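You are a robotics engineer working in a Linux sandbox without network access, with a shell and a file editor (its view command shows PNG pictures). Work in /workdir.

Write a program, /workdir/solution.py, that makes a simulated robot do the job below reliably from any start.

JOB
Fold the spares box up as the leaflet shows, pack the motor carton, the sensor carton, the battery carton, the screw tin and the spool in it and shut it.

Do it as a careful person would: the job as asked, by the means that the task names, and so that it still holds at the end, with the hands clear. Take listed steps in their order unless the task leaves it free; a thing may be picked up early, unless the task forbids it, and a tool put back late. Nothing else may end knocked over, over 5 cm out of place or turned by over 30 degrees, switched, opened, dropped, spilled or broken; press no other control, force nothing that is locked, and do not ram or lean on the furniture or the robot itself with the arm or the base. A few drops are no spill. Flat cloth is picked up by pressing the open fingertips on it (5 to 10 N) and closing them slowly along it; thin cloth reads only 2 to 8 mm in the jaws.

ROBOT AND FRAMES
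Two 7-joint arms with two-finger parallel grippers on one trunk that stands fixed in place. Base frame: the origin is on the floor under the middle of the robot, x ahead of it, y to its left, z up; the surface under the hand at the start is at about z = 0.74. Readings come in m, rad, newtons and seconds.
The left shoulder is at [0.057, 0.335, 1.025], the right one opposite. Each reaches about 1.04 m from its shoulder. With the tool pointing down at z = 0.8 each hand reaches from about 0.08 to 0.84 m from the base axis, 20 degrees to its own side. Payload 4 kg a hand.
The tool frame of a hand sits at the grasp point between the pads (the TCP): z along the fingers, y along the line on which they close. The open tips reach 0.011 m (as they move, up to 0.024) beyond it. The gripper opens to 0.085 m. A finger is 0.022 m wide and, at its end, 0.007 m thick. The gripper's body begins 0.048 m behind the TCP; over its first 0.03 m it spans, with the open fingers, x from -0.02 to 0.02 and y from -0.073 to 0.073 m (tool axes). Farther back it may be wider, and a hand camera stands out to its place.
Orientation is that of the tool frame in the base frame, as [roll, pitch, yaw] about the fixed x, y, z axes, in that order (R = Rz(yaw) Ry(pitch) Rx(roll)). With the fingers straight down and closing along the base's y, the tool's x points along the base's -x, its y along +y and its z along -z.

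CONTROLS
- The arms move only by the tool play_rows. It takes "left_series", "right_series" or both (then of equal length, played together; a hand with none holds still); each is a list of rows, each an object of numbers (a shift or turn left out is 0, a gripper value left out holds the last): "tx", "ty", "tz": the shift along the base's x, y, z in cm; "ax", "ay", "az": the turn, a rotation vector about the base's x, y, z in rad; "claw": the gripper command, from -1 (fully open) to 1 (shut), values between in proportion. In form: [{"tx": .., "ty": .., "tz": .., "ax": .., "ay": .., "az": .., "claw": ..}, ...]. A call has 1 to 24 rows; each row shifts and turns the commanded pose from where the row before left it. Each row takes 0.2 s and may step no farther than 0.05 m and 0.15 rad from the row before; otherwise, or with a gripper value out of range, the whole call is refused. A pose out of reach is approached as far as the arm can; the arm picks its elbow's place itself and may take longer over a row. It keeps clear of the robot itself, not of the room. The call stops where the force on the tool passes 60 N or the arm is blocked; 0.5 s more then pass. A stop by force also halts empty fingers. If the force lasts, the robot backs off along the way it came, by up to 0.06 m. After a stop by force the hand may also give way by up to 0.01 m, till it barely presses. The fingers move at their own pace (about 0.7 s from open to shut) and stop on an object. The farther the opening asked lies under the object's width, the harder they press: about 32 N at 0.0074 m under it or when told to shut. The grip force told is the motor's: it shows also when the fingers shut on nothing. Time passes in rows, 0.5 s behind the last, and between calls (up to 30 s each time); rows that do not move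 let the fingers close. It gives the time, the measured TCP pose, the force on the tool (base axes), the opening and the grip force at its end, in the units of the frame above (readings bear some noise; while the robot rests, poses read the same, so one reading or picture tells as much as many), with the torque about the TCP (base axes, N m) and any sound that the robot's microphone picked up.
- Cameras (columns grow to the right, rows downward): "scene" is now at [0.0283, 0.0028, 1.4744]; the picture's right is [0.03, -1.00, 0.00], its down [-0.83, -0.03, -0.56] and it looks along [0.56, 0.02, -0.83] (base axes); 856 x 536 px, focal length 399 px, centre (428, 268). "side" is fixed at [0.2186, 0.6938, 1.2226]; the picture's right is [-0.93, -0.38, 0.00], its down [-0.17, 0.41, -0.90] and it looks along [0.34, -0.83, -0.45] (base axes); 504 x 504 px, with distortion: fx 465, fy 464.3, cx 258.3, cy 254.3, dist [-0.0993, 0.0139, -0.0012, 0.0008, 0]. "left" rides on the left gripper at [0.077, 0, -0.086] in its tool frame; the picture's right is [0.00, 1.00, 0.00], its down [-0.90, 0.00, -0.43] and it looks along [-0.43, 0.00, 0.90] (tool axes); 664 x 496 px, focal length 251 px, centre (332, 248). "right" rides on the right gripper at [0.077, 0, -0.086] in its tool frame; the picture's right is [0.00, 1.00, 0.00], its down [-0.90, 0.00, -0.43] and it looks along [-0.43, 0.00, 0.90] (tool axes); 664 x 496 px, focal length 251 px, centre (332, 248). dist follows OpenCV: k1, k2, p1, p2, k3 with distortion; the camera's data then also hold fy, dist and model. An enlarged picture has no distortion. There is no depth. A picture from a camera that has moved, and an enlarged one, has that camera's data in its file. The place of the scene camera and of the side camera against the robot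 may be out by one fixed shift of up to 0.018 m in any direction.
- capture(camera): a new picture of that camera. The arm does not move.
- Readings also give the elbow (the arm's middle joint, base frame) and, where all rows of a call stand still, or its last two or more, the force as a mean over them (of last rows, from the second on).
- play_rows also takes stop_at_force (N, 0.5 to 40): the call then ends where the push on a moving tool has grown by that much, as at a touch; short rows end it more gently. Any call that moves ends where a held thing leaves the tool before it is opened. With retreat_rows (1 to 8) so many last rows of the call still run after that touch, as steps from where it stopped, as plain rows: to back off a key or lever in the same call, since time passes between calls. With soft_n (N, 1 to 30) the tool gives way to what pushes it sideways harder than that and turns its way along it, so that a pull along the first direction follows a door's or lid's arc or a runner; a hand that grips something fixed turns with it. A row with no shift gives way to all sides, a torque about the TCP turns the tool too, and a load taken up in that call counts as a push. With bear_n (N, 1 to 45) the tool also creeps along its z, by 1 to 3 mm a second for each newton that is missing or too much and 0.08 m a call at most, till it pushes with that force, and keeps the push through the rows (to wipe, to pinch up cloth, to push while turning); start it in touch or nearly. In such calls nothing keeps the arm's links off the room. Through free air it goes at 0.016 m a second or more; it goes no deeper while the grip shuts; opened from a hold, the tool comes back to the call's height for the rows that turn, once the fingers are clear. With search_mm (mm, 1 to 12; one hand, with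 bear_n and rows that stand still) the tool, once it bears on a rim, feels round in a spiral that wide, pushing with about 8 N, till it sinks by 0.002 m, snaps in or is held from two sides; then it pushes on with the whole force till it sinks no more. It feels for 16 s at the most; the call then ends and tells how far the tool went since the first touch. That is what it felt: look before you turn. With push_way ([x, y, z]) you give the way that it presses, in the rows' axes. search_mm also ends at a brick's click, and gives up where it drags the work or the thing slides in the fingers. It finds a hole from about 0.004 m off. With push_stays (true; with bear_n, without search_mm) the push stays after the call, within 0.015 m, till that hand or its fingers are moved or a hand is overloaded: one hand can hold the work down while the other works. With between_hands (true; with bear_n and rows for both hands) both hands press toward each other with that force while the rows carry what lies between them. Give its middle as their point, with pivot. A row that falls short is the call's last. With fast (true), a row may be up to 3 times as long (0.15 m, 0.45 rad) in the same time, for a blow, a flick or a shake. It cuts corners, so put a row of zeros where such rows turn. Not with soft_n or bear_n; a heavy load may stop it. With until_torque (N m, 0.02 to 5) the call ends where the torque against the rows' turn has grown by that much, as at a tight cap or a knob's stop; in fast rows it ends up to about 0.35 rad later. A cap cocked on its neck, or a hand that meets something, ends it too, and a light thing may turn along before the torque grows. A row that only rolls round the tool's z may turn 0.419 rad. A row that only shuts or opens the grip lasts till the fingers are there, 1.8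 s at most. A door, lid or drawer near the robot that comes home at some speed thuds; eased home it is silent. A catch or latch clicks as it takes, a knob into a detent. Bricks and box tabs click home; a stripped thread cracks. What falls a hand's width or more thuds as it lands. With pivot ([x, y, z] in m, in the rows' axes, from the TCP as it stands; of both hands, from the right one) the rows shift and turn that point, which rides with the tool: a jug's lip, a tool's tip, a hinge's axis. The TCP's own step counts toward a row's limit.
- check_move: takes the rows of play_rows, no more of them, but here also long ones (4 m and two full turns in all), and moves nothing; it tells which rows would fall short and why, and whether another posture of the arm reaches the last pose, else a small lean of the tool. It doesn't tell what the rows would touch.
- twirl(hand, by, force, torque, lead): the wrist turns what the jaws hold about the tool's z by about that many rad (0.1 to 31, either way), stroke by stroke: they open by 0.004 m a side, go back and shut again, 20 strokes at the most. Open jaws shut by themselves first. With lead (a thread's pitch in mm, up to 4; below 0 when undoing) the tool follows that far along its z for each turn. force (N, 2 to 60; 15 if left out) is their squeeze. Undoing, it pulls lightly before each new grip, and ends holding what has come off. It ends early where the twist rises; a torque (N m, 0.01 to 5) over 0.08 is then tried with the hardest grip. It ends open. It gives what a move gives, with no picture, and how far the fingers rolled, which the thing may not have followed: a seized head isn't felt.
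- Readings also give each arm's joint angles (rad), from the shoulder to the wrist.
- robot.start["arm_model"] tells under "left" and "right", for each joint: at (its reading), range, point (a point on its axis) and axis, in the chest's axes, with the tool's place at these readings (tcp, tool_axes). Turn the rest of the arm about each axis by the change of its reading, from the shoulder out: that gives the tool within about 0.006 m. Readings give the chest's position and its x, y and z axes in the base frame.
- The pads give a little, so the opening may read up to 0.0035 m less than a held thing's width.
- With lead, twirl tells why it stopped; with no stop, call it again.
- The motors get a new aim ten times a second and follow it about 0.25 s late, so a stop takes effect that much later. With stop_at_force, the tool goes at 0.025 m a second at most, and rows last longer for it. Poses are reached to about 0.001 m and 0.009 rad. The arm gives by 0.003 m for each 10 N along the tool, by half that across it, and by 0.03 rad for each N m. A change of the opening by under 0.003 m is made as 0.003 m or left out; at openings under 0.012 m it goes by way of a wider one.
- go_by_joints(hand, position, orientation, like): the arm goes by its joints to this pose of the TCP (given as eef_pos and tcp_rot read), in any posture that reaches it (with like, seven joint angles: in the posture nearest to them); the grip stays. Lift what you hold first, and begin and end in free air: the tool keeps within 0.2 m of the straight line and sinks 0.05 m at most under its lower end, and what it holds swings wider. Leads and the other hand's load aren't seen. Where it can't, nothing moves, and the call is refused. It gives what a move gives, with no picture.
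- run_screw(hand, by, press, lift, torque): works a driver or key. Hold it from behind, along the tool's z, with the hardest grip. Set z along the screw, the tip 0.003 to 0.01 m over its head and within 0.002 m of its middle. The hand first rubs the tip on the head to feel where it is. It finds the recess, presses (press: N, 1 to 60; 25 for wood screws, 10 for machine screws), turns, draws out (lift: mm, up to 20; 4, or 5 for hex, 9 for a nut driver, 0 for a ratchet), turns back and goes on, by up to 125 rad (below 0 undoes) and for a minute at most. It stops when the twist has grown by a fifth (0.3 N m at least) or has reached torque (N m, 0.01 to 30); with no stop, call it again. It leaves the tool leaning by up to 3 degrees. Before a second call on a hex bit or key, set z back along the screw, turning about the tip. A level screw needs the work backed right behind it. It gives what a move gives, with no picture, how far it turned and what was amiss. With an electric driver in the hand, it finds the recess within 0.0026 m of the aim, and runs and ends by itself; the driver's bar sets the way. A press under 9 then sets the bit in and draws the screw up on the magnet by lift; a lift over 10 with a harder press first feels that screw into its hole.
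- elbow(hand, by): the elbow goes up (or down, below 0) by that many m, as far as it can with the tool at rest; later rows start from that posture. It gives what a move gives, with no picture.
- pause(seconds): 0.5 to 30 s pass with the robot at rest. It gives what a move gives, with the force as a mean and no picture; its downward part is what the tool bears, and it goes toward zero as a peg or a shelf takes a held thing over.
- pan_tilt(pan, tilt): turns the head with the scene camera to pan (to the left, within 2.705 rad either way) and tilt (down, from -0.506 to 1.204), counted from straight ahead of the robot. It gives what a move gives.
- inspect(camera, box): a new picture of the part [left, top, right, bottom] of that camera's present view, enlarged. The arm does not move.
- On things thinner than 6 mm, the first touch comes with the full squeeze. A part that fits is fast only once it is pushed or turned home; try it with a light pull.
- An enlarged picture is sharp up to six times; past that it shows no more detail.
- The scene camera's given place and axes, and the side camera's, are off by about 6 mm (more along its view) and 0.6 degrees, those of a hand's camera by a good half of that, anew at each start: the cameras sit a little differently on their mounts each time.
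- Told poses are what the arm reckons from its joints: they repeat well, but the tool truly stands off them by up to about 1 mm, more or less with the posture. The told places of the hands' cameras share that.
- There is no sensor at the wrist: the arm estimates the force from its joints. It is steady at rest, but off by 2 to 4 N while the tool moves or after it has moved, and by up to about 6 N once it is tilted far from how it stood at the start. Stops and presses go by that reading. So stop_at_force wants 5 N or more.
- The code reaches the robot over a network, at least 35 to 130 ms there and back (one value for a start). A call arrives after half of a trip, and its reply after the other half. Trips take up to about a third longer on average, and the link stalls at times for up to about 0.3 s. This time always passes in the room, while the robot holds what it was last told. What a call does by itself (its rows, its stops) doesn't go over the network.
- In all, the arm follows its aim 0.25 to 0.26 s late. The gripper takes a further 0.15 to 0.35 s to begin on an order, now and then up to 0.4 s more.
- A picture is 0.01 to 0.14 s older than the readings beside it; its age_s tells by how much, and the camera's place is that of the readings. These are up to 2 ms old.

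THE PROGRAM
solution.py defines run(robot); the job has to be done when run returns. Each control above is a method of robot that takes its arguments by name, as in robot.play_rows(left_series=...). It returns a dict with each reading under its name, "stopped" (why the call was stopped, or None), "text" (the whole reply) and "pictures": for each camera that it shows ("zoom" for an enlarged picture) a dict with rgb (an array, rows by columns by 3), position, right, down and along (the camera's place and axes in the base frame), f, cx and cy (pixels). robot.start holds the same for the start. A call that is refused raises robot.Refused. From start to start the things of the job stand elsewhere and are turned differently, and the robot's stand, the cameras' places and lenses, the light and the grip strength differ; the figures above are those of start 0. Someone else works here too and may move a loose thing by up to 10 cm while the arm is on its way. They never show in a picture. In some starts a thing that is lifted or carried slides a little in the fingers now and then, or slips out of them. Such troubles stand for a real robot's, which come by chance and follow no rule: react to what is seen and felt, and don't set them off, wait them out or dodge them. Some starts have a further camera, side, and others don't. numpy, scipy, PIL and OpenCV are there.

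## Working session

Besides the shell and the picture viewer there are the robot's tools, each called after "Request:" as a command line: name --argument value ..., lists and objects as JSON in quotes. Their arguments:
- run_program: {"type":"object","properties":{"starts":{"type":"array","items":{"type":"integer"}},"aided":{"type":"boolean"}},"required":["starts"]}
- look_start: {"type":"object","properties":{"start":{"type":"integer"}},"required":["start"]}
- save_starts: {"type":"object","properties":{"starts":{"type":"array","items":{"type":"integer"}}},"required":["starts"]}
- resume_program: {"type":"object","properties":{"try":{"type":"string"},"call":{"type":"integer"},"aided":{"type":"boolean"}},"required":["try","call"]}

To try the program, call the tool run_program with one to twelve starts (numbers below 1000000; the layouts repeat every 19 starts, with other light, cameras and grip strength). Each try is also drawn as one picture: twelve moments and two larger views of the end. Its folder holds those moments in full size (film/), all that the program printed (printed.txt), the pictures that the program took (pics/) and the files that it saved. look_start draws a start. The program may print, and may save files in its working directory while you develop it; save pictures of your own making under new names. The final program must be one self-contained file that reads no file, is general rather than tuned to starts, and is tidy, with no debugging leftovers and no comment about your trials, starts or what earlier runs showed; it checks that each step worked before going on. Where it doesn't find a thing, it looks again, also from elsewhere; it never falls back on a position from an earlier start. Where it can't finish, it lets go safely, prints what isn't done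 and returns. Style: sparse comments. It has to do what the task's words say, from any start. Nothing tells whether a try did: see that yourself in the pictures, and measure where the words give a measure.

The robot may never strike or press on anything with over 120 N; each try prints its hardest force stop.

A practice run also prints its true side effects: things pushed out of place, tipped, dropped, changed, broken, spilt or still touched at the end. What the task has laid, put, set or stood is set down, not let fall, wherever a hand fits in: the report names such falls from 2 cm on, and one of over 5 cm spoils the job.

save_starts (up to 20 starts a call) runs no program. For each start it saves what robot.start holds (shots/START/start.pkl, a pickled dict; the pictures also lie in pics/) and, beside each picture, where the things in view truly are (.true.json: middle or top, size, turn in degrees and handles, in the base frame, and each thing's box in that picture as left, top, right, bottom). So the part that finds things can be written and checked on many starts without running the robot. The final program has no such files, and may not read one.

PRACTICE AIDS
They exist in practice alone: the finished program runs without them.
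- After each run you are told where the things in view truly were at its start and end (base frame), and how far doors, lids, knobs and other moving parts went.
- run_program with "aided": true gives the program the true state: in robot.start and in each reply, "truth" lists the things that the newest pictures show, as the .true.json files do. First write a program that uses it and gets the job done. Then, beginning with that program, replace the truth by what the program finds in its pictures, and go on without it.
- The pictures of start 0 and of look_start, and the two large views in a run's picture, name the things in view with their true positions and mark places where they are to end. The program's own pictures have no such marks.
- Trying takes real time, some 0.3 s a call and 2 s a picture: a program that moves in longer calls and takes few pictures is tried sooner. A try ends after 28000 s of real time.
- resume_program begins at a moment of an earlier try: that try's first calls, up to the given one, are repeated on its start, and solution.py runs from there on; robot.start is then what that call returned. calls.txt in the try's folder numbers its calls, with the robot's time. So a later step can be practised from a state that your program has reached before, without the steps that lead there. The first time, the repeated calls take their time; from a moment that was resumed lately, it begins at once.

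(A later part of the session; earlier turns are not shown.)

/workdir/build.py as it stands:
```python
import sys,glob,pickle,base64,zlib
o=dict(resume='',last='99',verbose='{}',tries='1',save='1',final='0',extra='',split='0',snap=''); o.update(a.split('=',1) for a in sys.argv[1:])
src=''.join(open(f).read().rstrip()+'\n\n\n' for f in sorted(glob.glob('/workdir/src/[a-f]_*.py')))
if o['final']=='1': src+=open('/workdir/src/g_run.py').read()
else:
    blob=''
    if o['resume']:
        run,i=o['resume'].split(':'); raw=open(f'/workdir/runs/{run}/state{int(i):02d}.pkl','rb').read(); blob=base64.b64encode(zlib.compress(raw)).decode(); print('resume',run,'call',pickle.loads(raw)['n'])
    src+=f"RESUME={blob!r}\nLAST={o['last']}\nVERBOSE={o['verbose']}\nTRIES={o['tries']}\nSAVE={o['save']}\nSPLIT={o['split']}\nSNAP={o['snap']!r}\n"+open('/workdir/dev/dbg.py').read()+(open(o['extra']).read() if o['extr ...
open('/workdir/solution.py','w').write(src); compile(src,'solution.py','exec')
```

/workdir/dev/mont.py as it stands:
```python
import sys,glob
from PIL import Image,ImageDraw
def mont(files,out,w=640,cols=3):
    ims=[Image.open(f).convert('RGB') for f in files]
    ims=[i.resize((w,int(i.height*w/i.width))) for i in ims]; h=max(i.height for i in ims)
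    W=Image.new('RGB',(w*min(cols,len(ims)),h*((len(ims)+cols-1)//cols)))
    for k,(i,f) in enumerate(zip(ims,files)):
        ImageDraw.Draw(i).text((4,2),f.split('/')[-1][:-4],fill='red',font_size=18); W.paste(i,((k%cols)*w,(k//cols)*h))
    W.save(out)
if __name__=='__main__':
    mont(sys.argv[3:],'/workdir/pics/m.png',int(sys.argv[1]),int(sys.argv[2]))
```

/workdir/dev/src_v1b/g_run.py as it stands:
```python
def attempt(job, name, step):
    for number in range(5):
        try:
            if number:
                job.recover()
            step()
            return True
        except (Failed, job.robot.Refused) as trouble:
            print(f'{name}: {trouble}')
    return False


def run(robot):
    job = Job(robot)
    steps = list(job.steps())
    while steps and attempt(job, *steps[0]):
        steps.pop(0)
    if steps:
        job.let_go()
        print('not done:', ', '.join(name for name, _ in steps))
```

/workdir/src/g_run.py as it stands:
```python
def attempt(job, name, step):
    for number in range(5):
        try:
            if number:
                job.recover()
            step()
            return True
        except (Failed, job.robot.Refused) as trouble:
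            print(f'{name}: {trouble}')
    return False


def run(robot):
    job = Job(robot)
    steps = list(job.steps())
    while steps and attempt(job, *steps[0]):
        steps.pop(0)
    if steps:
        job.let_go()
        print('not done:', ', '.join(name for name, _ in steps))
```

Request:
resume_program --try "057_start31" --call 317 --aided true

```text
start 31: the program crashed; ended at 2914 s after 1241 calls; force stops 0; side effects: kit sensor was dropped, not set down; kit screws was dropped, not set down; sensor carton was let fall 6 cm into its place; screw tin was let fall 6 cm into its place; picture: runs/062_start31/film.png
truly, at the start (base frame, m): spares box middle [0.431, -0.111, 0.741], turned -169.0 degrees; motor carton middle [0.636, 0.09, 0.75], turned 80.0 degrees; spares box inside top [0.431, -0.112, 0.743], turned -169.0 degrees; sensor carton middle [0.502, 0.135, 0.749], turned -91.0 degrees; battery carton middle [0.673, -0.168, 0.748], turned -94.0 degrees; screw tin middle [0.626, -0.261, 0.748], turned -158.0 degrees; spool middle [0.636, -0.082, 0.749], turned 170.0 degrees; spares box lid middle [0.467, -0.304, 0.741], turned to 0.0 degrees (shut 90.0, open 0.0); spares box back wall middle [0.449, -0.21, 0.741], turned to -0.0 degrees (shut 90.0, open 0.0); spares box left lid wing middle [0.571, -0.287, 0.741], turned to 0.0 degrees (shut 90.0, open 0.0); spares box right lid wing middle [0.364, -0.326, 0.741], turned to 0.0 degrees (shut 90.0, open 0.0); spares box lid flap middle [0.484, -0.393, 0.741], turned to 0.0 degrees (shut 90.0, open 0.0); contact cleaner bottle middle [0.525, -0.458, 0.79], turned -90.0 degrees; spares box left back ear middle [0.563, -0.188, 0.741], turned to 0.0 degrees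 (shut 90.0, open 0.0); glue remover bottle middle [0.465, -0.458, 0.777], turned -90.0 degrees; spares box left front ear middle [0.525, 0.011, 0.741], turned to -0.0 degrees (shut 90.0, open 0.0)
truly, at the end (base frame, m): spares box middle [0.378, 0.041, 0.741], turned 179.0 degrees; motor carton middle [0.33, 0.069, 0.753], turned 178.0 degrees; spares box inside top [0.378, 0.039, 0.743], turned 179.0 degrees; sensor carton middle [0.399, 0.059, 0.752], turned -2.0 degrees; battery carton middle [0.421, 0.062, 0.769], turned 0.0 degrees; screw tin middle [0.453, 0.025, 0.762], turned -90.0 degrees; spool middle [0.615, -0.093, 0.761], turned 46.0 degrees; alcohol bottle middle [0.403, -0.458, 0.786], turned -90.0 degrees; glue remover bottle middle [0.465, -0.458, 0.777], turned -90.0 degrees; flux bottle middle [0.342, -0.458, 0.772], turned -90.0 degrees; contact cleaner bottle middle [0.525, -0.458, 0.79], turned -90.0 degrees; lens fluid bottle middle [0.285, -0.458, 0.781], turned -90.0 degrees; main controller module middle [0.525, 0.447, 0.746], turned -90.0 degrees; motor driver module middle [0.587, 0.46, 0.75], turned -90.0 degrees; cleaning caddy middle [0.37, -0.65, 0.754], turned -90.0 degrees; spares box lid flap middle [0.375, -0.076, 0.931], turned to 58.3 degrees (shut 90.0, open 0.0)
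truly, parts that move: spares box lid turns from 90 (shut) to 0 (open) degrees: 0 at the start, -1.4 to 60.1 on the way, 44.5 at the end; spares box back wall turns from 90 (shut) to 0 (open) degrees: -0 at the start, -0.1 to 90.7 on the way, 90.5 at the end; spares box left lid wing turns from 90 (shut) to 0 (open) degrees: 0 at the start, 0 to 167.1 on the way, 99.8 at the end; spares box right lid wing turns from 90 (shut) to 0 (open) degrees: 0 at the start, 0 to 166.8 on the way, 99.7 at the end; spares box lid flap turns from 90 (shut) to 0 (open) degrees: 0 at the start, 0 to 99.6 on the way, 58.3 at the end; spares box left back ear turns from 90 (shut) to 0 (open) degrees: 0 at the start, -10.7 to 146 on the way, 90 at the end; spares box left front ear turns from 90 (shut) to 0 (open) degrees: -0 at the start, -10.7 to 146.8 on the way, 89.6 at the end; spares box right front ear turns from 90 (shut) to 0 (open) degrees: -0 at the start, -21.4 to 148.7 on the way, 89.6 at the end
-19.  12.]
  stray 1372 50 [-133. -167.] true [-21. -19.  12.]
  nudged to [-151. -197.] true [-21. -19.  12.] box moved 0 0
FAILED 1423 check the contents : the sensor carton is not in view
  stray 1429 130 [-147. -171.] true [-21. -19.  12.]
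  stray 1433 50 [-151. -168.] true [-21. -19.  12.]
  nudged to [-168. -198.] true [-21. -19.  12.] box moved 0 0
FAILED 1484 check the contents : the sensor carton is not in view
  stray 1490 130 [-166. -172.] true [-21. -19.  12.]
  stray 1494 50 [-167. -169.] true [-21. -19.  12.]
  nudged to [-191. -194.] true [-21. -19.  12.] box moved 0 0
 T 1524 378 26 178.6 e -0.4 -14.9 -0.4 a0.49 ba=64(~90) li=19(~44) fl=57(58)
 T 1528 391 -7 119.1 e 12.7 -48.2 -59.9 a0.06 ba=55(~90) li=78(~44) fl=68(58)
FAILED 1528 shut the lid : the box is not where it was
 T 1530 378 25 178.6 e -0.3 -16.1 -0.4 a0.46 ba=65(~90) li=18(~44) fl=60(58)
 T 1534 393 -12 116.8 e 14.9 -53.2 -62.2 a0.12 ba=69(~90) li=66(~44) fl=88(58)
FAILED 1534 shut the lid : the box is not where it was
 T 1536 377 20 178.6 e -0.6 -21.3 -0.4 a0.45 ba=72(~90) li=11(~44) fl=57(58)
 T 1540 395 -10 118.7 e 16.5 -50.9 -60.3 a0.12 ba=69(~90) li=64(~44) fl=86(58)
FAILED 1540 shut the lid : the box is not where it was
 T 1542 378 24 178.6 e -0.4 -16.6 -0.4 a0.47 ba=66(~90) li=17(~44) fl=57(58)
 T 1546 393 -8 116.9 e 15.2 -49.3 -62.1 a0.12 ba=69(~90) li=61(~44) fl=89(58)
FAILED 1546 shut the lid : the box is not where it was
 T 1548 378 25 178.6 e -0.3 -15.7 -0.4 a0.47 ba=65(~90) li=18(~44) fl=57(58)
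 T 1552 393 -11 117.0 e 15.2 -52.1 -62.0 a0.11 ba=69(~90) li=64(~44) fl=88(58)
FAILED 1552 shut the lid : the box is not where it was
 T 1554 378 25 178.6 e -0.4 -15.9 -0.4 a0.48 ba=65(~90) li=18(~44) fl=57(58)
 T 1558 395 -16 118.9 e 16.6 -56.8 -60.1 a0.12 ba=69(~90) li=73(~44) fl=86(58)
Traceback (most recent call last):
  File "solution.py", line 1547, in run
    if not attempt(J,name,step): failed=True; break
           ~~~~~~~^^^^^^^^^^^^^
  File "solution.py", line 1585, in attempt
    J.recover(); return True
    ~~~~~~~~~^^
  File "solution.py", line 843, in recover
    self.track(self.unsure)
    ~~~~~~~~~~^^^^^^^^^^^^^
  File "solution.py", line 905, in track
    raise Failed('the box is not where it was')
<run_path>.Failed: the box is not where it was
```

```bash
cd /workdir/runs/062_start31; head -52 printed.txt | cut -c1-130; ls d*.png | tr '\n' ' '; python3 /workdir/dev/mont.py 320 4 $(ls d*.png | head -20)
```

```text
SLIP motor  at [-91. -35. 104.] -> [-23. -37.  13.] True
SLIP motor  at [-20. -37.  68.] -> [-24. -40.  13.] True
SLIP sensor at [-73. -28. 104.] -> [-24. -16.  24.] True
FAILED 422 pack the sensor carton : the sensor carton is not in view
  stray 428 130 [ -73. -121.] true [-24. -16.  24.]
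  stray 432 50 [ -76. -132.] true [-24. -16.  24.]
FAILED 434 pack the sensor carton : nothing was felt under the hand
FAILED 474 pack the sensor carton : the sensor carton is not in view
  stray 480 130 [ -72. -122.] true [-24. -16.  24.]
  stray 484 50 [ -77. -133.] true [-24. -16.  24.]
  nudged to [ -77. -168.] true [-24. -16.  24.] box moved 0 0
FAILED 527 pack the sensor carton : the sensor carton is not in view
  stray 533 130 [ -78. -138.] true [-24. -16.  24.]
  stray 537 50 [ -83. -135.] true [-24. -16.  24.]
FAILED 539 pack the sensor carton : nothing was felt under the hand
SLIP batter at [-112.   19.  103.] -> [-133.   74.   17.] True
SLIP batter at [-81.  -0. 104.] -> [-64.   0.  40.] True
FAILED 629 pack the battery carton : the battery carton is not in view
  stray 635 130 [-57.  -3.] true [-64.   0.  40.]
  stray 639 50 [-58.  -3.] true [-64.   0.  40.]
  nudged to [-40.  27.] true [-68.  14.  11.] box moved 0 0
SLIP screw  at [-86.  35. 103.] -> [-77.  33.  22.] True
FAILED 737 pack the screw tin : the screw tin is not in view
  stray 743 130 [-84.  32.] true [-77.  33.  22.]
  stray 747 50 [-83.  32.] true [-77.  33.  22.]
  nudged to [-48.  32.] true [-48.  35.  22.] box moved -29 -1
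 T 755 421 52 179.5 e 21.5 1.0 -0.5 a0.28 ba=40(~40) wi-=108(~98)
FAILED 794 pack the screw tin : the screw tin is not in view
  stray 800 130 [-83.  32.] true [-77.  33.  22.]
  stray 804 50 [-83.  33.] true [-77.  33.  22.]
  nudged to [-48.  34.] true [-49.  34.  22.] box moved -28 1
 T 812 391 52 179.3 e 19.5 0.3 0.3 a0.28 ba=40(~40) wi-=107(~98)
FAILED 851 pack the screw tin : the screw tin is not in view
  stray 857 130 [-82.  33.] true [-77.  34.  22.]
  stray 861 50 [-82.  33.] true [-77.  34.  22.]
  nudged to [-47.  33.] true [-75.  36.  22.] box moved -1 0
FAILED 904 pack the screw tin : the screw tin is not in view
  stray 910 130 [ 30. -22.] true [-76.  35.  22.]
  stray 914 50 [ 44. -26.] true [-76.  35.  22.]
  nudged to [43.  9.] true [-77.  36.  22.] box moved 0 -4
FAILED 957 pack the screw tin : the screw tin is not in view
  stray 963 130 [ 48. -27.] true [-77.  33.  22.]
  stray 967 50 [ 49. -29.] true [-77.  33.  22.]
  nudged to [39.  5.] true [-85.  61.  22.] box moved 8 -29
 T 974 380 49 179.9 e 0.6 29.9 -0.1 a0.26 ba=32(~40) wi-=98(~98)
SLIP spool at [-107.   37.  102.] -> [-114.   49.   21.] True
FAILED 1030 pack the spool : the spool is not in view
  stray 1036 130 [-99.  40.] true [-114.   49.   21.]
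  stray 1040 50 [-100.   44.] true [-114.   49.   21.]
  nudged to [-135.   44.] true [-149.   49.   21.] box moved 0 0
FAILED 1083 pack the spool : the spool is not in view
  stray 1089 130 [-146.   52.] true [-149.   49.   21.]
d0333.png d0349.png d0386.png d0438.png d0491.png d0559.png d0593.png d0646.png d0701.png d0754.png d0811.png d0868.png d0921.png d0994.png d1047.png d1100.png d1153.png d1206.png d1318.png d1379.png d1440.png 
```

View /workdir/pics/m.png

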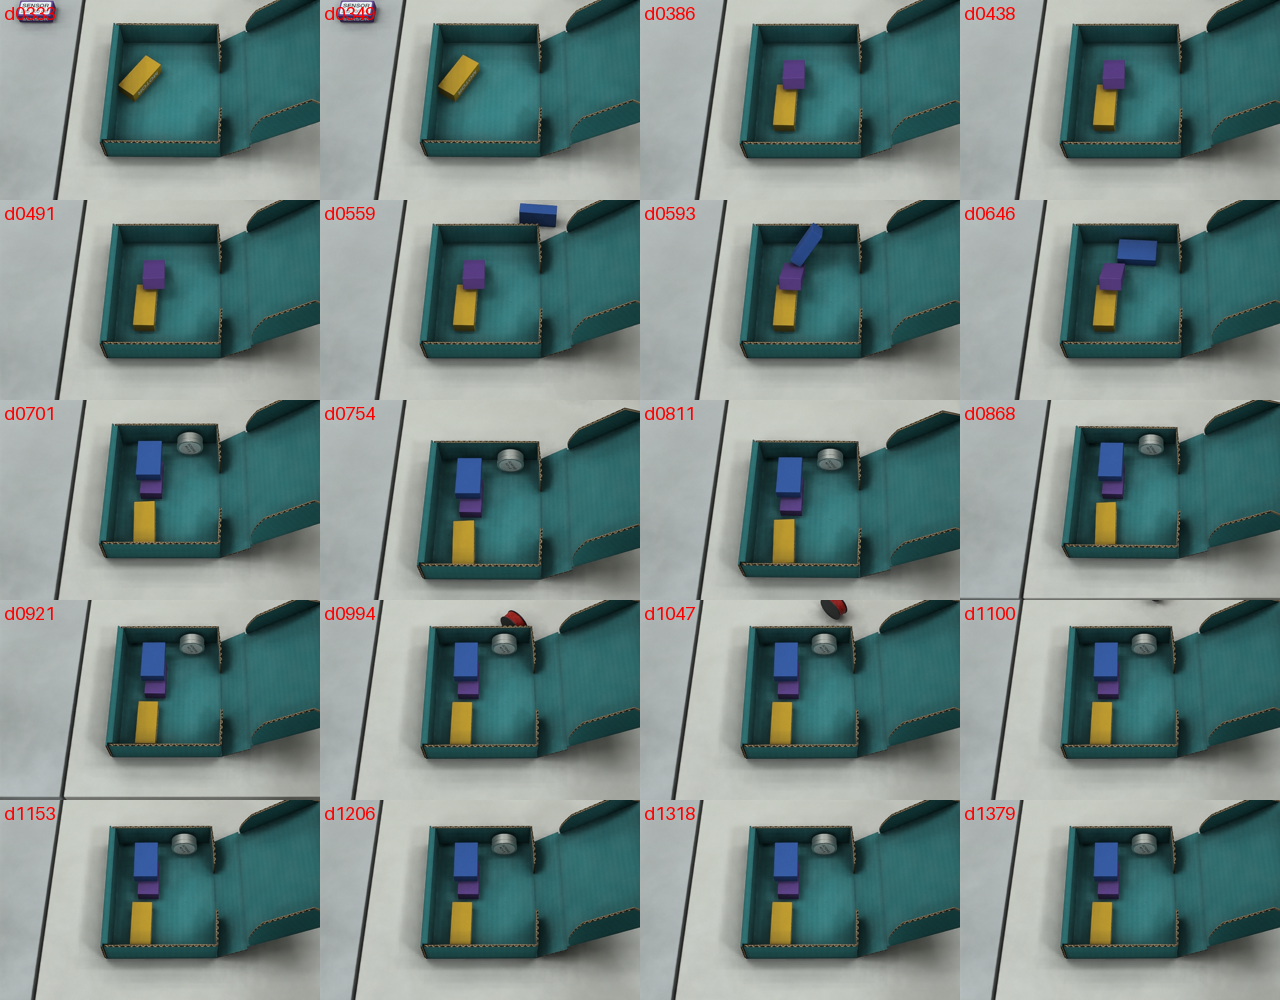

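```bash
cd /workdir; cp -r src dev/src_nudge; cp dev/src_v1b/*.py src/; sed -i 's/s\.awry/s.fallen/g' dev/dbg.py; python3 build.py final=1; awk 'length>120{print FILENAME": "FNR": "length}' solution.py; cp solution.py dev/final_v1b.py; diff dev/final_v1.py solution.py
```

```text
270c270
<         slope = (teal[:, 2:-6] - teal[:, 6:-2]) / np.maximum(inside, teal.max(1, keepdims=True) / 2 + 6)
---
>         slope = (teal[:, 2:-6] - teal[:, 6:-2]) / np.maximum(inside, teal.max(1, keepdims=True, initial=0) / 2 + 6)
1063c1063,1064
<         spare, hand = self.arms.grasp[:2]
---
>         """Lays the held spare on a free spot, lengthwise, so that it is easy to take again."""
>         spare, hand, _, _, width, handy = self.arms.grasp
1067c1068
<         room = np.minimum(free_distance(blocked), 60)
---
>         room = np.minimum(free_distance(blocked), 60 if handy else 80)
1071c1072
<         self.put(GRID[np.unravel_index(score.argmax(), score.shape)])
---
>         self.put(GRID[np.unravel_index(score.argmax(), score.shape)], 0 if width == spare.lie.width else 90)
```

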